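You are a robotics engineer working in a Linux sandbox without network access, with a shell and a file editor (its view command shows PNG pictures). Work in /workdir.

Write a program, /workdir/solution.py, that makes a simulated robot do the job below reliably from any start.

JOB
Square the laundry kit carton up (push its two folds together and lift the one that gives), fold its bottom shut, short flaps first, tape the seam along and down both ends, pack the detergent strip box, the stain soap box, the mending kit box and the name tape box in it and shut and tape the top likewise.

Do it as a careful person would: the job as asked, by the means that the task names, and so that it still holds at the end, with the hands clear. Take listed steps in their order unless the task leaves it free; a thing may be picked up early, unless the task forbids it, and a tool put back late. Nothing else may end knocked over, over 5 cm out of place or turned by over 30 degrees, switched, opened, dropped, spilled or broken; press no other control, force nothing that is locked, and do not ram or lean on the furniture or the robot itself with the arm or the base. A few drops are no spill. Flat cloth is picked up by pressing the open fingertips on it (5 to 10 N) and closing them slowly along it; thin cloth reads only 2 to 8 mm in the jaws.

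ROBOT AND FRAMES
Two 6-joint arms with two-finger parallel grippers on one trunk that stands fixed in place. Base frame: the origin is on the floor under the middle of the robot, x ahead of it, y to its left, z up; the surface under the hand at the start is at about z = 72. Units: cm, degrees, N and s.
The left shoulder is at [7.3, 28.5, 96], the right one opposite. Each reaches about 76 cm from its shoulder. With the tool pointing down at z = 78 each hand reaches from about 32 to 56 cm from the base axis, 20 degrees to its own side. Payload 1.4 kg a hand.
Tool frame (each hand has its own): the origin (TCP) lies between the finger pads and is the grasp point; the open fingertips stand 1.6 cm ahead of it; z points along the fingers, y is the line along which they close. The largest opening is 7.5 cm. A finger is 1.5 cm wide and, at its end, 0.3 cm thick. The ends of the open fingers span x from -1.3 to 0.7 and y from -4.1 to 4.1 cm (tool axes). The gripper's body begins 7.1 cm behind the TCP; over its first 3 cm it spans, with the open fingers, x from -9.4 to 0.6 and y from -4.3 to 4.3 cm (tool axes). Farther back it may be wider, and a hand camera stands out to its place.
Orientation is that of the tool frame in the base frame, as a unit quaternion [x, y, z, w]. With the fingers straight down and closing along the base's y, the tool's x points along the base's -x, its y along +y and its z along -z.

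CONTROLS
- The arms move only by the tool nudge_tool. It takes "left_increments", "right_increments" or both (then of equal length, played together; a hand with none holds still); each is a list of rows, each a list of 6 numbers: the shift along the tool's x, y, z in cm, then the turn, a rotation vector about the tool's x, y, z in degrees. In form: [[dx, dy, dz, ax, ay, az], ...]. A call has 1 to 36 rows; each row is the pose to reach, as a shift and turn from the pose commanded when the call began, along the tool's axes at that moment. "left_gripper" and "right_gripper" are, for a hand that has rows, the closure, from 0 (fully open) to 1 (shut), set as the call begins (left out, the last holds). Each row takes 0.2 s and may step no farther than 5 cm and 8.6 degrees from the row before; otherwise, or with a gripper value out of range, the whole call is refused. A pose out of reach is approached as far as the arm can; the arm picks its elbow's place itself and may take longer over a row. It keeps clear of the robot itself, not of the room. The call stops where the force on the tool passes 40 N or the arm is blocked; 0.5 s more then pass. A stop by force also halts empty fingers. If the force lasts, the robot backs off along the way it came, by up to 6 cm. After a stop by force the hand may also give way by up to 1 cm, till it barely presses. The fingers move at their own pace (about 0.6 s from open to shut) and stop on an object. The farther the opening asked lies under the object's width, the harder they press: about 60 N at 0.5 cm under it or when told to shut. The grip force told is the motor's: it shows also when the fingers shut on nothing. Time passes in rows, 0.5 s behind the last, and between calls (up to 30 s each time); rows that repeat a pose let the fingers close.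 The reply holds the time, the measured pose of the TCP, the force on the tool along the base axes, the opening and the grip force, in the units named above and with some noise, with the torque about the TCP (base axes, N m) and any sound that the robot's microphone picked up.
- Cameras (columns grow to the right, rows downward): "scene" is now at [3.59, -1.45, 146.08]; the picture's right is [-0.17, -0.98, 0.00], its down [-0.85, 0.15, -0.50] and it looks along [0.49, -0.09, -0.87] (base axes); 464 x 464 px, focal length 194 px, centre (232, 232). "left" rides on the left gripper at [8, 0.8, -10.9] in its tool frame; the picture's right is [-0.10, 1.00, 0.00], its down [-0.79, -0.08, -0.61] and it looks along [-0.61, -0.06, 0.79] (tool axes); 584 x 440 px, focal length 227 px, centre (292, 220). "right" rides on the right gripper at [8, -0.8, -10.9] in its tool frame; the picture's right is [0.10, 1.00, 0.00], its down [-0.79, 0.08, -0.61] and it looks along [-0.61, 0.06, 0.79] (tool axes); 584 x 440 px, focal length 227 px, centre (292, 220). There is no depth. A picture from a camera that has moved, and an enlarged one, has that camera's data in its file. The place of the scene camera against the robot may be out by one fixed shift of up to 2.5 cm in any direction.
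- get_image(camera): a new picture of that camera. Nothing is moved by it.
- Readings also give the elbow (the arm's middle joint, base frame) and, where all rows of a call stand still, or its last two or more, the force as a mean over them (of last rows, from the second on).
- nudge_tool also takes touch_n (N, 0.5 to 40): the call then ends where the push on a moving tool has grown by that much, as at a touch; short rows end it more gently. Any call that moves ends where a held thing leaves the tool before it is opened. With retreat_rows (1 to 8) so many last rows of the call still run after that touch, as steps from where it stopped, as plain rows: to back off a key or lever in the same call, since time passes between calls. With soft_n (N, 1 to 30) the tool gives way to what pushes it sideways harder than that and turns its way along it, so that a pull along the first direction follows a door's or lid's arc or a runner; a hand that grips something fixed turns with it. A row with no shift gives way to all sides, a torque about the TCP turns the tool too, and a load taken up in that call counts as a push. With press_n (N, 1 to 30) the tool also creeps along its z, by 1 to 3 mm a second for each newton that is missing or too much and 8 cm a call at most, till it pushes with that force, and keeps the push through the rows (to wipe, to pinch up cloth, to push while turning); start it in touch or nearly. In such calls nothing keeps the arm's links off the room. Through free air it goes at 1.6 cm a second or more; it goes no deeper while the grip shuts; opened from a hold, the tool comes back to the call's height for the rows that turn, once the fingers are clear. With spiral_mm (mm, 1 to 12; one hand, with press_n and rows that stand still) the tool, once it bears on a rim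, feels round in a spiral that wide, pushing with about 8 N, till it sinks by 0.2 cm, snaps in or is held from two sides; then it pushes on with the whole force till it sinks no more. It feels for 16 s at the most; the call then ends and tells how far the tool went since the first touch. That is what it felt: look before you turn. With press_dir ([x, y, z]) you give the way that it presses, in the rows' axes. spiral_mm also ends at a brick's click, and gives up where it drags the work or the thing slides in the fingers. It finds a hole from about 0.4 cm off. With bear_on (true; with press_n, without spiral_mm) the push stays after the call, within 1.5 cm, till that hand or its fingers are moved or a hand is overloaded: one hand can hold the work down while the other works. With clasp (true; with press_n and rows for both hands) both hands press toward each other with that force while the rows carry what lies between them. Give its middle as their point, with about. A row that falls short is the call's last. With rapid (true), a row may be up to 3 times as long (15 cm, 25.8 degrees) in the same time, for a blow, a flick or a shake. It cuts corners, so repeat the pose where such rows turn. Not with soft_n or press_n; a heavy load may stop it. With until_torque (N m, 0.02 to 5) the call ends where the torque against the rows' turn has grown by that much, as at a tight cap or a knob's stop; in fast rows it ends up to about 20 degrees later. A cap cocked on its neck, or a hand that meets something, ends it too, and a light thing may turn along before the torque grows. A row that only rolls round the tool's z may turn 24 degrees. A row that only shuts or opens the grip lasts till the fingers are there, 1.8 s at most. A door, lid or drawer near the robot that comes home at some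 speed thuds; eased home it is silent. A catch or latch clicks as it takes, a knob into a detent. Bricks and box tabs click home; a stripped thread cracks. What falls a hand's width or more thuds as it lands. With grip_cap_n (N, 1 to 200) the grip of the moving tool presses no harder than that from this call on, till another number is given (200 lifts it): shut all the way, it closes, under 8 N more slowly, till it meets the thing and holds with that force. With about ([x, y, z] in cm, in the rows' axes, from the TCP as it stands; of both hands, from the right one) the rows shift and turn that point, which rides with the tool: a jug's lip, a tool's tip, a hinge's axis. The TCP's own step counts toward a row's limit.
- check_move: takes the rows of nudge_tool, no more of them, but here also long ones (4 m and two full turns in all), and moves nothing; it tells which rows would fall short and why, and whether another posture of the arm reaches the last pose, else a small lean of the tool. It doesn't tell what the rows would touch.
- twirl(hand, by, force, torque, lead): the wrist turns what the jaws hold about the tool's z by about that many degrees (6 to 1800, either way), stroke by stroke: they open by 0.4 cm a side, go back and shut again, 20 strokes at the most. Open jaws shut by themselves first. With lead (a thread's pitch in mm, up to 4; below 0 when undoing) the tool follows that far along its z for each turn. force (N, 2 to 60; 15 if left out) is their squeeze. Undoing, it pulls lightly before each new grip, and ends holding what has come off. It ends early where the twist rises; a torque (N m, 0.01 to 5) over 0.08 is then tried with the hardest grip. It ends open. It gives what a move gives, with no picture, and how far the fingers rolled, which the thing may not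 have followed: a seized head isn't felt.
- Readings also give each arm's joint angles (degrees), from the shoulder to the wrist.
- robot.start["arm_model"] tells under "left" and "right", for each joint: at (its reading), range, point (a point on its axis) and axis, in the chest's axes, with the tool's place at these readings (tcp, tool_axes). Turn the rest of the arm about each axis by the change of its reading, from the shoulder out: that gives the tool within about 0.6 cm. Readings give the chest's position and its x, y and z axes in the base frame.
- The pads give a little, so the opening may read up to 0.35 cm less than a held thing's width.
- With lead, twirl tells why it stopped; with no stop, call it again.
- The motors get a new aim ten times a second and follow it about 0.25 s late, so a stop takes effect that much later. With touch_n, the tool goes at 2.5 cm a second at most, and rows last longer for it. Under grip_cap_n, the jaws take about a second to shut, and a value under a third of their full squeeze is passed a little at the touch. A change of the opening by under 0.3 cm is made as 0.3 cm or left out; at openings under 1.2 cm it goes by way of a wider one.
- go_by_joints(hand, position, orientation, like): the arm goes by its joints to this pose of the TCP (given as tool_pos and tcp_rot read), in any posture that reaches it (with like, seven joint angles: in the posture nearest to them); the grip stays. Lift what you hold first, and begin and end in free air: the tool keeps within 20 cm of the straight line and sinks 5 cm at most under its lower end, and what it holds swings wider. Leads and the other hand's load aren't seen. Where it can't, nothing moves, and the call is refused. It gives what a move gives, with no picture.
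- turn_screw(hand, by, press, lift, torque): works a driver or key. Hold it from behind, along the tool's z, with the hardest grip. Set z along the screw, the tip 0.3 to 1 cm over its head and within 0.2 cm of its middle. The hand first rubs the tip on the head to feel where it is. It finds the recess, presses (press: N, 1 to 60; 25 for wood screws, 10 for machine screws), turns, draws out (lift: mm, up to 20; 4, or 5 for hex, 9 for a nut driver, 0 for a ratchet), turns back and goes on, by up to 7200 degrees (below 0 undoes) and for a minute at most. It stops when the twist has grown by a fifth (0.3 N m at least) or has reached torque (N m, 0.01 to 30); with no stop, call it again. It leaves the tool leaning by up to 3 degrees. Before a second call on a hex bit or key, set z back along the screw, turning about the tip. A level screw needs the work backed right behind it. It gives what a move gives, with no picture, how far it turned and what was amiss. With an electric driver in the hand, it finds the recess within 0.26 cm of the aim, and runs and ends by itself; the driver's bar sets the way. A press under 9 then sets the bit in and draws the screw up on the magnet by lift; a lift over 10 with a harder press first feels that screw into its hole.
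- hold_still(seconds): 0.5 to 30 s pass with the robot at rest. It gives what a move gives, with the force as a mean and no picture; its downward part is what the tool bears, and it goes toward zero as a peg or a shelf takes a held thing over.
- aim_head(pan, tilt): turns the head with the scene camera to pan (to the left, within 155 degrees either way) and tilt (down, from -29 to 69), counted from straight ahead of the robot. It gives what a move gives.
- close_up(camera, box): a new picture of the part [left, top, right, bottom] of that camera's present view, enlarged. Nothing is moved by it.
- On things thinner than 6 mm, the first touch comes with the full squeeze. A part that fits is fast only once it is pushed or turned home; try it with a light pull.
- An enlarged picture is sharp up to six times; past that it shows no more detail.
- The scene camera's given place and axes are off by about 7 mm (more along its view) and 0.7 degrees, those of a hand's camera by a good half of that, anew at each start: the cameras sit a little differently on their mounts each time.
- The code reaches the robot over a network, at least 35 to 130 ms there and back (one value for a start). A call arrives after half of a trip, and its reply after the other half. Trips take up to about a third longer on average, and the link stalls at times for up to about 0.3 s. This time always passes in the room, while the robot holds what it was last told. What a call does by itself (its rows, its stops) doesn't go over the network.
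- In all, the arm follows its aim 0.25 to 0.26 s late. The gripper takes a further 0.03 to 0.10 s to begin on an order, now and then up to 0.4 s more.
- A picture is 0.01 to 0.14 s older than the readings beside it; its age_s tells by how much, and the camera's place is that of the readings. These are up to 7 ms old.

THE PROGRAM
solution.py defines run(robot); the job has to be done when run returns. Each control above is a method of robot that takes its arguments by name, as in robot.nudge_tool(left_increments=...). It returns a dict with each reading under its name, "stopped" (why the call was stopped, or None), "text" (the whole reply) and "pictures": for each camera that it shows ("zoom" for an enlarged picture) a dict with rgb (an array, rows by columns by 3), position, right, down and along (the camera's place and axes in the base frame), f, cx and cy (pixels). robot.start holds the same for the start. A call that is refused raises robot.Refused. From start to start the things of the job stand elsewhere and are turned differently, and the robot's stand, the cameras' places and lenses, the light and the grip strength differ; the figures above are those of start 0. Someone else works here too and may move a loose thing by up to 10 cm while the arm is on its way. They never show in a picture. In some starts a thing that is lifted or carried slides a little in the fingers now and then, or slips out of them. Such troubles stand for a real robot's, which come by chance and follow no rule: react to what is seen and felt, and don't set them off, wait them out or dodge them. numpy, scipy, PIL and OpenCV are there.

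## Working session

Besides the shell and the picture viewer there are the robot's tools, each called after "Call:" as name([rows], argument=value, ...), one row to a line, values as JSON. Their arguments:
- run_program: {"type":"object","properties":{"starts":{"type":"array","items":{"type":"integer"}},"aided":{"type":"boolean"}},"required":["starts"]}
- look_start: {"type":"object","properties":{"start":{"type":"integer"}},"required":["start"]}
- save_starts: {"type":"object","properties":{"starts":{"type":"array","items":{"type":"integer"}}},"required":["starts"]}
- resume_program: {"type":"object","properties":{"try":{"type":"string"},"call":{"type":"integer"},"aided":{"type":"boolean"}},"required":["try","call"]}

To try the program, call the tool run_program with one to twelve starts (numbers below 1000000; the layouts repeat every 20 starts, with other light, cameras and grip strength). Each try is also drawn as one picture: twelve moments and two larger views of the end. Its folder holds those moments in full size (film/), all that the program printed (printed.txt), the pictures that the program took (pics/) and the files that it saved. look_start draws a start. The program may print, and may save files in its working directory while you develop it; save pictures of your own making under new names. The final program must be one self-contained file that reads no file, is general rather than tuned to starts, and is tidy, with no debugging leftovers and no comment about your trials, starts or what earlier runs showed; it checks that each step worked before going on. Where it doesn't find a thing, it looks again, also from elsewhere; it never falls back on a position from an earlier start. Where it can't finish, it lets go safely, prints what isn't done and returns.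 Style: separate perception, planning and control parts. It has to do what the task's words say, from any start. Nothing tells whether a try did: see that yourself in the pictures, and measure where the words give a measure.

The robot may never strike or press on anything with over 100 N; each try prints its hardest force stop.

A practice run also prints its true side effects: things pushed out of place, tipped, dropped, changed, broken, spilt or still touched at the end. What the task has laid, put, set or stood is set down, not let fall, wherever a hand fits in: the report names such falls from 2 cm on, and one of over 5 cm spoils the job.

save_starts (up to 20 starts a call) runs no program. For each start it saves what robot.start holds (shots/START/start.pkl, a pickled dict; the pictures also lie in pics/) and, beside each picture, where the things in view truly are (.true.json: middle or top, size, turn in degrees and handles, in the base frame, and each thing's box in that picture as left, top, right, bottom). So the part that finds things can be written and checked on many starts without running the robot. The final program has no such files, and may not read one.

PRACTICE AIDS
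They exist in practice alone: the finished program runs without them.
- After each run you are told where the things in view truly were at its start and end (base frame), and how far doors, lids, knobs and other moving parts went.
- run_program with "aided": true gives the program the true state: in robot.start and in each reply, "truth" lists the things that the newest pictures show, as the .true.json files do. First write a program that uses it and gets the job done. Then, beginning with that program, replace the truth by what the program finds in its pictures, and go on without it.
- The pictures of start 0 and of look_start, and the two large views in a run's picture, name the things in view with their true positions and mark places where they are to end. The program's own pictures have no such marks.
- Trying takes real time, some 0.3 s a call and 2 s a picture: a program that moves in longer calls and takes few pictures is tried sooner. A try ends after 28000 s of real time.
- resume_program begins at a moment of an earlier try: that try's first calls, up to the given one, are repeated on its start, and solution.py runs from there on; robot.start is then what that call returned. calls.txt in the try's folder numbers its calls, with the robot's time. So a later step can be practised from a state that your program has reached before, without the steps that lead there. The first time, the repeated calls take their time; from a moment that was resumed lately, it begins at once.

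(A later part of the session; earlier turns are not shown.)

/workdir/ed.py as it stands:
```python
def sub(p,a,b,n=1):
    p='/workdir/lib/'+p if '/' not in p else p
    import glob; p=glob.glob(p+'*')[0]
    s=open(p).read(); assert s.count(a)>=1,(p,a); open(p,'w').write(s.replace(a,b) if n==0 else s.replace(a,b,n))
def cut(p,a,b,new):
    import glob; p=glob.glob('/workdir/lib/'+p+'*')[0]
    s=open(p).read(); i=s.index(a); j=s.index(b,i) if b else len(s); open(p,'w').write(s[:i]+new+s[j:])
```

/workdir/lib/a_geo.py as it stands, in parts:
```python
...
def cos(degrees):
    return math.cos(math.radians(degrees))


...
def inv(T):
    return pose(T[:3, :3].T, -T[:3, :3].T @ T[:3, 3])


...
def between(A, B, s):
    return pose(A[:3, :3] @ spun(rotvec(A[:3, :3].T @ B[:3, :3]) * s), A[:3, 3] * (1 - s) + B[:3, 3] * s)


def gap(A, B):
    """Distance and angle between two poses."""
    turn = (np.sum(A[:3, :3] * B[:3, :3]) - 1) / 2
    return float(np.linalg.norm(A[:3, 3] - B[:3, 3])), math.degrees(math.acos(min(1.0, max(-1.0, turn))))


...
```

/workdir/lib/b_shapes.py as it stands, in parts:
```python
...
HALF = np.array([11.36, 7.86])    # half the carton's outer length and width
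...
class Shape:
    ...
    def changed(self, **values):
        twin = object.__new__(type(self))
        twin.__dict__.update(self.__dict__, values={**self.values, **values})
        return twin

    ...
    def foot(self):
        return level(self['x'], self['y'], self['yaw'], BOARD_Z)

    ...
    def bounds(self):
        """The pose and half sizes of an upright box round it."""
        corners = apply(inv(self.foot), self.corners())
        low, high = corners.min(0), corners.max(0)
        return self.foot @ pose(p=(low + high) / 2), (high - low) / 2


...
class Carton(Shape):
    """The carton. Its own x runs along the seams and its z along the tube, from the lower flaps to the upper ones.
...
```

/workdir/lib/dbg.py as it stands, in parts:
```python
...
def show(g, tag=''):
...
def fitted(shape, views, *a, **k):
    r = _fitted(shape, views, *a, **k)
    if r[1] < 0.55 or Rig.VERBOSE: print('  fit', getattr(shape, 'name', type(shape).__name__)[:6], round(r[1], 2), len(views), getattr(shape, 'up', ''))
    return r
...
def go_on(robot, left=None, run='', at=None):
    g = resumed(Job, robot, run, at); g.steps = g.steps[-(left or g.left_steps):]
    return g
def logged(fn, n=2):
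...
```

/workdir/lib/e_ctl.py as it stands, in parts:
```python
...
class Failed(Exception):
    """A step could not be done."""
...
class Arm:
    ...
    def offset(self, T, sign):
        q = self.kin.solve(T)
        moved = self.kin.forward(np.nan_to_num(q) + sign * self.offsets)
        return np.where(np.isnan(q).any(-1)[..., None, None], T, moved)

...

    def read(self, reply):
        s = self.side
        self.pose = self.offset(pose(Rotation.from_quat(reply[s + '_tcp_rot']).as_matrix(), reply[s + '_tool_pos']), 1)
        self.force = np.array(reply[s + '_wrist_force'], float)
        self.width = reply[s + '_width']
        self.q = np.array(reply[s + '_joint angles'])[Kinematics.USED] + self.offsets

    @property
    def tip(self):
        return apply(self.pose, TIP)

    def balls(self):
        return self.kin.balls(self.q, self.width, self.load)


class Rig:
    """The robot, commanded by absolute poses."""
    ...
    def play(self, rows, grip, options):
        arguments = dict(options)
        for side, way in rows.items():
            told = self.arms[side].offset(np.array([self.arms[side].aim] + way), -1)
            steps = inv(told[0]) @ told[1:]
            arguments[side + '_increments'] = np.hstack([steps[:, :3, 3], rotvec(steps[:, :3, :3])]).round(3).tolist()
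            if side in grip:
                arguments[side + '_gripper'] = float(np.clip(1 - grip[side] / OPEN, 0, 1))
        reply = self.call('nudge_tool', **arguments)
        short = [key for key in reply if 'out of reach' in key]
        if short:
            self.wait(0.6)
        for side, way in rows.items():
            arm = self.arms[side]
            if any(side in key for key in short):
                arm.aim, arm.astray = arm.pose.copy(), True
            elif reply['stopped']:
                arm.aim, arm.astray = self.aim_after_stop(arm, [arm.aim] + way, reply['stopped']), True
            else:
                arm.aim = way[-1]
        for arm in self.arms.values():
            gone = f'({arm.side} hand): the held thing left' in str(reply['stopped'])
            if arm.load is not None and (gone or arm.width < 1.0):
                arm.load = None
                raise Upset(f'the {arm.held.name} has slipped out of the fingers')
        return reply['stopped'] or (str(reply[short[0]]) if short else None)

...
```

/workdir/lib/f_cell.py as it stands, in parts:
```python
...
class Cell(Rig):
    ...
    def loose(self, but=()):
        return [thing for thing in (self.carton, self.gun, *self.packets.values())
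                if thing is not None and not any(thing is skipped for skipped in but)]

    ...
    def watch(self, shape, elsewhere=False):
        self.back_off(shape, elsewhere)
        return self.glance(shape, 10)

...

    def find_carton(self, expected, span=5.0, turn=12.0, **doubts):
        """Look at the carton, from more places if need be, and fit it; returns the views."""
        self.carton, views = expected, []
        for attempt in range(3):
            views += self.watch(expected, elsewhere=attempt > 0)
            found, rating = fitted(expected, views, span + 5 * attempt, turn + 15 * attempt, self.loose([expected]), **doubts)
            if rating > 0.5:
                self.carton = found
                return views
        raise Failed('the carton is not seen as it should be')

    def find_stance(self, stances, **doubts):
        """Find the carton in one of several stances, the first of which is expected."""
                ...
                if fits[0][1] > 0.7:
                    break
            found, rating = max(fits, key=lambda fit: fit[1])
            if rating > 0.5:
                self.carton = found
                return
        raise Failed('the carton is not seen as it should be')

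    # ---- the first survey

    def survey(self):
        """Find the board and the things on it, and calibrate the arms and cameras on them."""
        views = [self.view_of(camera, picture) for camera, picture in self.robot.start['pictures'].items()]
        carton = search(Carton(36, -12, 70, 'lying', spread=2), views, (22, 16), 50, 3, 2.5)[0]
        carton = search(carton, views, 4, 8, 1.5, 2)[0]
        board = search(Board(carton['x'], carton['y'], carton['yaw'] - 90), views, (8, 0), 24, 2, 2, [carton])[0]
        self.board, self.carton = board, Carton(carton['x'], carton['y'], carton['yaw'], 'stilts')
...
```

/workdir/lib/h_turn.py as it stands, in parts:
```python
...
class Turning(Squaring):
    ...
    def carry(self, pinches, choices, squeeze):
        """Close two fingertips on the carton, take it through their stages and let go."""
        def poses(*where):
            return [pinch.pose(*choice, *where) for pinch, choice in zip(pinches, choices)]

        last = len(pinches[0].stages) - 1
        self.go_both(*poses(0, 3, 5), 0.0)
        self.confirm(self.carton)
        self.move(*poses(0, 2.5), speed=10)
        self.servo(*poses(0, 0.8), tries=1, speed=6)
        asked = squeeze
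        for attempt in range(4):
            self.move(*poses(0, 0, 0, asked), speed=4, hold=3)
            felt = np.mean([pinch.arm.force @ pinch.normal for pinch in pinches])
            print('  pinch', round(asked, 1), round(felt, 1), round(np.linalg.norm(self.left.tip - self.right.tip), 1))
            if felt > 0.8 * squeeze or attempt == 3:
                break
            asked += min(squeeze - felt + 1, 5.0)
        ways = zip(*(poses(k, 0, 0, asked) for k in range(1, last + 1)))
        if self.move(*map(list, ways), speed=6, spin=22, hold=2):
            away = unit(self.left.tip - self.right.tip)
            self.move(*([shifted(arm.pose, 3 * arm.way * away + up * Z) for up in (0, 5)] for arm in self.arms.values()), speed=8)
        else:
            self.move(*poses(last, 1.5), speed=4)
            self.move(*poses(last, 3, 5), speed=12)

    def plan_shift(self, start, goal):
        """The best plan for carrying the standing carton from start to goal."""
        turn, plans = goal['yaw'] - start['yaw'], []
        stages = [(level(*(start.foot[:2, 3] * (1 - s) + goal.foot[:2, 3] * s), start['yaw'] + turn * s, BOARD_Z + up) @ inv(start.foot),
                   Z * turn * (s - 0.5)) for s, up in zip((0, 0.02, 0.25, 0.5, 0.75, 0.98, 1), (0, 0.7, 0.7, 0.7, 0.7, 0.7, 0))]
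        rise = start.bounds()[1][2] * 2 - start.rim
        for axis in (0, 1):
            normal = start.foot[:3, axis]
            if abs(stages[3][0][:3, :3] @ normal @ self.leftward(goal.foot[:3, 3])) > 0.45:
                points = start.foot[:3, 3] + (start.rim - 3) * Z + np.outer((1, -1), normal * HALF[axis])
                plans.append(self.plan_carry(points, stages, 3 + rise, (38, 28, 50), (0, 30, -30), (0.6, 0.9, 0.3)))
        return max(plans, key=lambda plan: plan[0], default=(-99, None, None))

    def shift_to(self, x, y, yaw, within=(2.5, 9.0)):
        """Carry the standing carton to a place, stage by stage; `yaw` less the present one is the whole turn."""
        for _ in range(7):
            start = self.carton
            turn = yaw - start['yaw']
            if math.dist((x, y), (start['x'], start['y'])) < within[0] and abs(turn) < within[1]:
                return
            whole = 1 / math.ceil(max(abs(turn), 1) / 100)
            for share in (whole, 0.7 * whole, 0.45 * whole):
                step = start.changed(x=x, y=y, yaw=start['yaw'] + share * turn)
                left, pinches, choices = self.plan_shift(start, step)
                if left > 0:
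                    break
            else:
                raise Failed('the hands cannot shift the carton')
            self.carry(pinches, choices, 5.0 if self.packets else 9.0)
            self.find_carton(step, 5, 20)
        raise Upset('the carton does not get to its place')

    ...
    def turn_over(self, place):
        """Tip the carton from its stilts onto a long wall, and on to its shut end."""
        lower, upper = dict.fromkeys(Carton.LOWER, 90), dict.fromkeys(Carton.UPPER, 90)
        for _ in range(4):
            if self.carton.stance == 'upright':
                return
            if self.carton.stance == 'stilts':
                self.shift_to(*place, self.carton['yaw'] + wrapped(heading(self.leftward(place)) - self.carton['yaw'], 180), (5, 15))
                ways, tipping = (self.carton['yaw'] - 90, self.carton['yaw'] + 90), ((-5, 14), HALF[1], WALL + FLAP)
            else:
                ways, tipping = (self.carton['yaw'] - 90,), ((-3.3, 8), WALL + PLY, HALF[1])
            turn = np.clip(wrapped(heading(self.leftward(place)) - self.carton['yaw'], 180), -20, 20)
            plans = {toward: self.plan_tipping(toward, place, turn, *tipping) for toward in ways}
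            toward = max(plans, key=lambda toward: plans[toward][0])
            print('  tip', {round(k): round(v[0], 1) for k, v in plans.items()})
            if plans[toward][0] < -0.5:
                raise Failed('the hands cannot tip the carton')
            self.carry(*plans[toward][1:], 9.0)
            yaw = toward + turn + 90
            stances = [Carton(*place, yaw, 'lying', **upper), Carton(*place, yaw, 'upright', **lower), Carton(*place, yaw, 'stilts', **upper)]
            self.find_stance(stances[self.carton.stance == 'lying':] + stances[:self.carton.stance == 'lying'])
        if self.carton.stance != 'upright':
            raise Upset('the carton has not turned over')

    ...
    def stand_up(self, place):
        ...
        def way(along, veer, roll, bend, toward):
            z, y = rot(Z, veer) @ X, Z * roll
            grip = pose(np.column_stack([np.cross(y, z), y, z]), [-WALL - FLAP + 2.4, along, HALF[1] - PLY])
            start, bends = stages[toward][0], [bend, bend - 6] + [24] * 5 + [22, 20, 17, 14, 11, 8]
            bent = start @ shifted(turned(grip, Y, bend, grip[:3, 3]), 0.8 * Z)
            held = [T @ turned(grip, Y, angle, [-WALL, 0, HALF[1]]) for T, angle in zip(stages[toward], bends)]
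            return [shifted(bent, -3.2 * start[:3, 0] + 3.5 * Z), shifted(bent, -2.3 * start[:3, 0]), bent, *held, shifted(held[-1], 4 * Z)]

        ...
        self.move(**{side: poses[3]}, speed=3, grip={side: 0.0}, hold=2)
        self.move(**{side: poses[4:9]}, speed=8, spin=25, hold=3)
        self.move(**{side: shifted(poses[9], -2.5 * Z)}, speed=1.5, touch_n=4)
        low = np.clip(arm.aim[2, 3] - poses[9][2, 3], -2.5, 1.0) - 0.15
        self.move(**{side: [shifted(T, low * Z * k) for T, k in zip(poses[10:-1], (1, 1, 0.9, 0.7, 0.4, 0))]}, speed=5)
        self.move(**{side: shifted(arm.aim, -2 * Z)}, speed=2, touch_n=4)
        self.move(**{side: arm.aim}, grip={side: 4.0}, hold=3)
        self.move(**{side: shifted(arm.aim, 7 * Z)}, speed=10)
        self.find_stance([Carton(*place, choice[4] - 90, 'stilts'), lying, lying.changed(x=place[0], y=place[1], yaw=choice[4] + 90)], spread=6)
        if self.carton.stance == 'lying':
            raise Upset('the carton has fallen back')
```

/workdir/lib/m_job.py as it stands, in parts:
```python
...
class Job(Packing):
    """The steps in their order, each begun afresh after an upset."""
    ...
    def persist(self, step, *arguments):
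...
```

```bash
cd /workdir; cat > e1.py <<'EOF'
from ed import *
sub('b_', '''    @property
    def rim(self):''', '''    @property
    def limp(self):
        """Whether it stands with no shut flaps to keep it square; it then yields toward a greater spread."""
        return self.stance == 'stilts' and min(self['short+'], self['short-']) < 80

    @property
    def rim(self):''')
cut('f_', "    def find_carton(", "    # ---- the first survey", '''    def find_carton(self, expected, span=5.0, turn=12.0, instead=(), **doubts):
        """Look at the carton, from more places if need be, and fit it as expected or in another stance; returns the views."""
        self.carton, views, guesses = expected, [], [expected, *instead]
        if expected.limp:
            guesses[1:1], doubts = [expected.changed(spread=spread) for spread in (100, 112)], {**doubts, 'spread': 6}
        for attempt in range(3):
            views += self.watch(expected, elsewhere=attempt > 0)
            fits = []
            for guess in guesses:
                fits.append(fitted(guess, views, span + 5 * attempt, turn + 15 * attempt, self.loose([expected]), **doubts))
                if fits[-1][1] > 0.72:
                    break
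            found, rating = max(fits, key=lambda fit: fit[1])
            if rating > 0.5:
                self.carton = found
                return views
        raise Failed('the carton is not seen as it should be')

''')
sub('h_', "self.find_stance(stances[self.carton.stance == 'lying':] + stances[:self.carton.stance == 'lying'])", "self.find_carton(stances.pop(self.carton.stance == 'lying'), 9, 20, stances)")
sub('h_', "self.find_stance([Carton(*place, choice[4] - 90, 'stilts'), lying, lying.changed(x=place[0], y=place[1], yaw=choice[4] + 90)], spread=6)",
 "self.find_carton(Carton(*place, choice[4] - 90, 'stilts'), 9, 20, [lying, lying.changed(x=place[0], y=place[1], yaw=choice[4] + 90)])")
sub('h_', '''        rise = start.bounds()[1][2] * 2 - start.rim
''', '''        rise = start.bounds()[1][2] * 2 - start.rim
        skew = start.limp * (1.5 - 7.5 * cos(start['spread']))  # squeezing along this diagonal squares the walls
''')
sub('h_', "np.outer((1, -1), normal * HALF[axis])", "np.outer((1, -1), normal * HALF[axis] + skew * start.foot[:3, 1 - axis])")
sub('h_', "< within[0] and abs(turn) < within[1]:", "< within[0] and abs(turn) < within[1] and start['spread'] < 95 + tries:")
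sub('h_', '''        for _ in range(7):
            start = self.carton''', '''        for tries in range(7):
            start = self.carton''')
sub('h_', "step = start.changed(x=x, y=y, yaw=start['yaw'] + share * turn)", "step = start.changed(x=x, y=y, yaw=start['yaw'] + share * turn, spread=90)")
sub('h_', "if felt > 0.8 * squeeze or attempt == 3:", "if felt > 0.8 * squeeze or attempt == (1 if self.carton.limp else 3):")
sub('h_', "asked += min(squeeze - felt + 1, 5.0)", "asked += min(squeeze - felt + 1, 0.55 * squeeze)")
sub('e_', '''            steps = inv(told[0]) @ told[1:]
''', '''            for i in range(1, len(told)):
                excess = max(np.divide(gap(told[i - 1], told[i]), (4.9, 8.5)))
                if excess > 1:
                    told[i] = between(told[i - 1], told[i], 1 / excess)
                    way[i - 1] = self.arms[side].offset(told[i], 1)
            steps = inv(told[0]) @ told[1:]
''')
EOF
python3 e1.py; grep -n "find_stance" lib/*.py; cat > lib/x3.py <<'EOF'
def run(robot):
    g=go_on(robot,7,'108')
    def work():
        g.body=2; cy=Job.carry
        def carry(self,*a):
            Rig.VERBOSE=Rig.SPLIT=True
            try: return cy(self,*a)
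            finally: Rig.VERBOSE=Rig.SPLIT=False
        Job.carry=carry
        fc=Job.find_carton
        def find_carton(self,*a,**k):
            v=fc(self,*a,**k); self.show('found'); return v
        Job.find_carton=find_carton
        g.persist(g.fold_shut,False)
    logged(work, 1)
EOF
./mkj x3
```

```text
(no output)
```

Call:
resume_program(try="108_start23", call=73, aided=true)

```text
start 23: the program ran to its end; ended at 372 s after 75 calls; force stops 0; side effects: none; picture: runs/111_start23/film.png
truly, at the start (base frame, cm): laundry kit carton middle [38.3, -7.0, 73.1], turned -90.0 degrees; detergent strip box middle [53.9, 16.2, 74.3], turned 46.0 degrees; laundry kit carton inside top [33.8, -6.9, 80.7], turned -90.0 degrees; stain soap box middle [42.5, 17.5, 74.4], turned -93.0 degrees; mending kit box middle [34.5, 15.6, 74.0], turned -87.0 degrees; name tape box middle [32.4, 25.0, 74.1], turned -21.0 degrees; laundry kit carton back wall middle [38.2, -22.0, 74.0], turned to 178.0 degrees (shut 90.0, open 0.0); black work board middle [39.2, -15.5, 72.4], turned -90.0 degrees; laundry kit carton back bottom flap middle [29.3, -21.9, 74.0], turned to 0.0 degrees (shut 90.0, open 0.0); laundry kit carton left wall middle [38.3, -3.5, 73.7], turned to 2.0 degrees (shut 90.0, open 0.0); laundry kit carton front bottom flap middle [29.4, -6.9, 73.1], turned to 0.0 degrees (shut 90.0, open 0.0); laundry kit carton back top flap middle [47.1, -22.0, 74.0], turned to 0.0 degrees (shut 90.0, open 0.0); laundry kit carton left bottom flap middle [29.8, -3.4, 73.7], turned to 0.0 degrees (shut 90.0, open 0.0); laundry kit carton front top flap middle [47.2, -7.0, 73.1], turned to 0.0 degrees (shut 90.0, open 0.0); laundry kit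 carton left top flap middle [46.8, -3.5, 73.7], turned to 0.0 degrees (shut 90.0, open 0.0); carton leaflet middle [70.5, -18.1, 85.3], turned -97.0 degrees
truly, at the end (base frame, cm): laundry kit carton middle [39.8, 0.5, 85.5], turned 152.0 degrees; detergent strip box middle [53.9, 16.2, 74.3], turned 46.0 degrees; laundry kit carton inside top [36.2, -6.3, 90.0], turned 152.0 degrees; stain soap box middle [42.5, 17.5, 74.4], turned -93.0 degrees; mending kit box middle [34.5, 15.5, 74.0], turned -87.0 degrees; name tape box middle [32.4, 25.0, 74.1], turned -21.0 degrees; laundry kit carton front bottom flap middle [38.3, -2.2, 92.9], turned to 53.4 degrees (shut 90.0, open 0.0); laundry kit carton back bottom flap middle [34.6, -10.6, 92.9], turned to 53.4 degrees (shut 90.0, open 0.0); laundry kit carton right bottom flap middle [30.0, -2.8, 89.8], turned to 96.8 degrees (shut 90.0, open 0.0); laundry kit carton back wall middle [33.1, -13.3, 85.5], turned to 87.8 degrees (shut 90.0, open 0.0); laundry kit carton right wall middle [26.6, -1.2, 85.5], turned to 92.2 degrees (shut 90.0, open 0.0); laundry kit carton left bottom flap middle [43.0, -10.0, 89.6], turned to 99.1 degrees (shut 90.0, open 0.0); laundry kit carton front top flap middle [39.7, 0.4, 76.7], turned to 1.2 degrees (shut 90.0, open 0.0); laundry kit carton left wall middle [46.4, -11.6, 85.5], turned to 92.2 degrees (shut 90.0, open 0.0); laundry kit carton right top flap middle [26.6, -1.2, 77.1], turned to 0.0 degrees (shut 90.0, open 0.0); laundry kit carton back top flap middle [33.2, -13.3, 76.7], turned to 0.5 degrees (shut 90.0, open 0.0)
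truly, parts that move: laundry kit carton back wall turns from 90 (shut) to 0 (open) degrees: 178 at the start, 86 to 178 on the way, 87.8 at the end; laundry kit carton back bottom flap turns from 90 (shut) to 0 (open) degrees: 0 at the start, -42.6 to 90.5 on the way, 53.4 at the end; laundry kit carton left wall turns from 90 (shut) to 0 (open) degrees: 2 at the start, 2 to 94 on the way, 92.2 at the end; laundry kit carton front bottom flap turns from 90 (shut) to 0 (open) degrees: 0 at the start, -29.6 to 90.5 on the way, 53.4 at the end; laundry kit carton back top flap turns from 90 (shut) to 0 (open) degrees: 0 at the start, -0.7 to 1.7 on the way, 0.5 at the end; laundry kit carton left bottom flap turns from 90 (shut) to 0 (open) degrees: 0 at the start, 0 to 163.2 on the way, 99.1 at the end; laundry kit carton front top flap turns from 90 (shut) to 0 (open) degrees: 0 at the start, -0.2 to 2.8 on the way, 1.2 at the end; laundry kit carton left top flap turns from 90 (shut) to 0 (open) degrees: 0 at the start, 0 to 0.1 on the way, 0.1 at the end
resumed 108_start23 73 0.0
#148 372s fold_s 36,-6,86/-27 Bb=53 Fb=53 Lb=99 Lw=92 Rb=97 | 37,-6/-29 90,90,53,90,55
```

```bash
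cd /workdir; cut -c1-150 runs/111_start23/log.txt
```

```text
#74 R p=38.6,-17.6,92.7 c=38.6,-17.6,92.7 F=-2,-1,-0 Bb=-12 Lw=86 C=36.4,-6.4/21  
#75 L p=34.7,5.2,92.5 c=35.4,5.4,92.7 F=-1,0,0 Lw=86 C=36.5,-6.4/21  
#79 L p=34.8,4.6,87.6 c=35.5,4.9,87.7 F=-0,1,1 R p=38.6,-17.2,87.8 c=38.5,-17.2,87.7 F=-0,0,0 Lw=86 C=36.5,-6.4/21  
#80 L p=35.6,3.3,87.6 c=36.4,3.4,87.8 F=-1,0,-0 R p=38.1,-15.6,87.5 c=38.2,-15.5,87.6 F=1,-1,-1 Lw=86 C=36.5,-6.4/21  
#81 L p=35.5,1.2,88.2 c=36.1,1.1,88.6 F=-3,5,1 R p=37.9,-14.2,87.9 c=37.8,-13.7,88.3 F=1,-4,0 Fb=6 C=36.2,-6.0/20  
  pinch 5.0 4.6 15.6
#82 L p=35.7,1.2,88.8 c=36.3,1.0,89.3 F=-2,2,0 R p=37.9,-14.1,88.6 c=37.7,-13.7,89.0 F=-0,-2,-1 Fb=2 C=36.6,-6.0/14  
#83 L p=37.0,0.9,88.7 c=37.5,0.6,89.1 F=-2,3,0 R p=36.5,-14.6,88.6 c=36.4,-14.2,89.0 F=1,-1,-0 C=36.6,-6.5/5  
#84 L p=38.4,0.3,88.5 c=38.8,-0.1,89.0 F=-0,4,1 R p=35.1,-14.9,88.6 c=35.0,-14.4,89.0 F=1,-3,0 C=36.6,-7.1/-5  
#85 L p=39.8,-0.5,88.4 c=40.0,-1.0,88.9 F=-1,5,1 R p=33.7,-14.9,88.6 c=33.7,-14.2,89.1 F=1,-4,1 C=36.6,-7.5/-14  
#86 L p=41.2,-1.4,88.3 c=41.0,-2.2,88.8 F=0,6,2 R p=32.4,-14.6,88.5 c=32.7,-13.8,89.2 F=1,-5,1 Lw=85 C=36.7,-7.9/-22  
#87 L p=41.3,-1.5,87.6 c=41.1,-2.3,88.1 F=1,5,2 R p=32.1,-14.5,87.9 c=32.6,-13.7,88.5 F=-1,-6,1 Fb=6 Lw=85 C=36.7,-7.9/-23  
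#88 L p=42.7,-0.5,87.6 c=43.4,-0.2,87.7 F=-1,-0,0 R p=30.8,-15.5,87.7 c=30.5,-15.5,87.7 F=-0,0,-0 Fb=2 Lw=86 C=36.6,-8.1/-24  
#89 L p=43.7,0.7,92.2 c=44.3,1.0,92.7 F=-2,0,-1 R p=29.5,-16.7,92.4 c=29.6,-16.7,92.7 F=0,0,-0 Lw=86 C=36.6,-8.1/-24  
#93 240s found 36,-8,86/-24 | 37,-8/-24 93,0,0,0,0 
  confirm carton 0.73 0.87 [1.5 4. ] 3
#148 372s fold_s 36,-6,86/-27 Bb=53 Fb=53 Lb=99 Lw=92 Rb=97 | 37,-6/-29 90,90,53,90,55 
```

```bash
cd /workdir; python3 - <<'EOF'
from ed import *
sub('h_', "(1.5 - 7.5 * cos", "(2.3 - 7.5 * cos")
EOF
./mkj x3
```

```text
(no output)
```

Call:
resume_program(try="108_start34", call=73, aided=true)

```text
start 34: the program ran to its end; ended at 912 s after 449 calls; force stops 0; side effects: none; picture: runs/112_start34/film.png
truly, at the start (base frame, cm): laundry kit carton middle [40.0, 3.5, 73.1], turned -90.0 degrees; detergent strip box middle [60.0, 23.8, 74.1], turned 161.0 degrees; laundry kit carton inside top [35.5, 3.5, 80.7], turned -90.0 degrees; stain soap box middle [31.5, 37.8, 74.4], turned -4.0 degrees; mending kit box middle [46.0, 35.6, 74.0], turned 179.0 degrees; name tape box middle [28.5, 28.0, 74.1], turned -93.0 degrees; laundry kit carton front bottom flap middle [31.1, 3.5, 73.1], turned to 0.0 degrees (shut 90.0, open 0.0); laundry kit carton left bottom flap middle [31.5, 7.0, 73.7], turned to 0.0 degrees (shut 90.0, open 0.0); laundry kit carton back bottom flap middle [31.1, -11.5, 74.0], turned to 0.0 degrees (shut 90.0, open 0.0); laundry kit carton left wall middle [40.0, 7.0, 73.7], turned to 2.0 degrees (shut 90.0, open 0.0); black work board middle [41.0, -5.0, 72.4], turned -90.0 degrees; laundry kit carton back wall middle [40.0, -11.5, 74.0], turned to 178.0 degrees (shut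 90.0, open 0.0); laundry kit carton left top flap middle [48.5, 7.0, 73.7], turned to 0.0 degrees (shut 90.0, open 0.0); laundry kit carton front top flap middle [48.9, 3.5, 73.1], turned to 0.0 degrees (shut 90.0, open 0.0); laundry kit carton back top flap middle [48.9, -11.5, 74.0], turned to 0.0 degrees (shut 90.0, open 0.0); red tape gun middle [41.4, -38.0, 75.8], turned 0.0 degrees
truly, at the end (base frame, cm): laundry kit carton middle [39.2, -0.5, 85.5], turned 148.0 degrees; detergent strip box middle [60.1, 23.8, 74.1], turned 161.0 degrees; laundry kit carton inside top [35.1, -7.0, 90.0], turned 148.0 degrees; stain soap box middle [31.5, 37.8, 74.4], turned -4.0 degrees; mending kit box middle [46.0, 35.6, 74.0], turned 179.0 degrees; name tape box middle [28.5, 28.0, 74.1], turned -93.0 degrees; laundry kit carton back bottom flap middle [33.2, -11.2, 92.9], turned to 53.5 degrees (shut 90.0, open 0.0); laundry kit carton back wall middle [31.6, -13.8, 85.5], turned to 88.1 degrees (shut 90.0, open 0.0); laundry kit carton left bottom flap middle [41.6, -11.2, 89.5], turned to 101.3 degrees (shut 90.0, open 0.0); laundry kit carton right bottom flap middle [29.1, -3.2, 89.9], turned to 94.3 degrees (shut 90.0, open 0.0); laundry kit carton front bottom flap middle [37.5, -3.1, 92.9], turned to 53.4 degrees (shut 90.0, open 0.0); laundry kit carton left wall middle [44.9, -13.0, 85.5], turned to 91.9 degrees (shut 90.0, open 0.0); laundry kit carton right wall middle [25.8, -1.3, 85.5], turned to 91.9 degrees (shut 90.0, open 0.0); laundry kit carton back top flap middle [31.6, -13.8, 76.7], turned to 0.6 degrees (shut 90.0, open 0.0); laundry kit carton left top flap middle [44.9, -13.0, 77.1], turned to -0.0 degrees (shut 90.0, open 0.0); laundry kit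 carton right top flap middle [25.8, -1.3, 77.1], turned to 0.0 degrees (shut 90.0, open 0.0)
truly, parts that move: laundry kit carton front bottom flap turns from 90 (shut) to 0 (open) degrees: 0 at the start, -37.9 to 90.5 on the way, 53.4 at the end; laundry kit carton left bottom flap turns from 90 (shut) to 0 (open) degrees: 0 at the start, -0.1 to 166.1 on the way, 101.3 at the end; laundry kit carton back bottom flap turns from 90 (shut) to 0 (open) degrees: 0 at the start, -38.9 to 90.6 on the way, 53.5 at the end; laundry kit carton left wall turns from 90 (shut) to 0 (open) degrees: 2 at the start, 2 to 129 on the way, 91.9 at the end; laundry kit carton back wall turns from 90 (shut) to 0 (open) degrees: 178 at the start, 51 to 178 on the way, 88.1 at the end; laundry kit carton left top flap turns from 90 (shut) to 0 (open) degrees: 0 at the start, 0 to 0 on the way, -0 at the end; laundry kit carton front top flap turns from 90 (shut) to 0 (open) degrees: 0 at the start, -1.9 to 4.1 on the way, 1 at the end; laundry kit carton back top flap turns from 90 (shut) to 0 (open) degrees: 0 at the start, -0.9 to 1.5 on the way, 0.6 at the end
resumed 108_start34 73 0.3
#522 912s fold_s 35,-7,86/-31 Bb=54 Fb=53 Lb=101 Rb=94 | 35,-8/-33 90,90,52,90,52
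```

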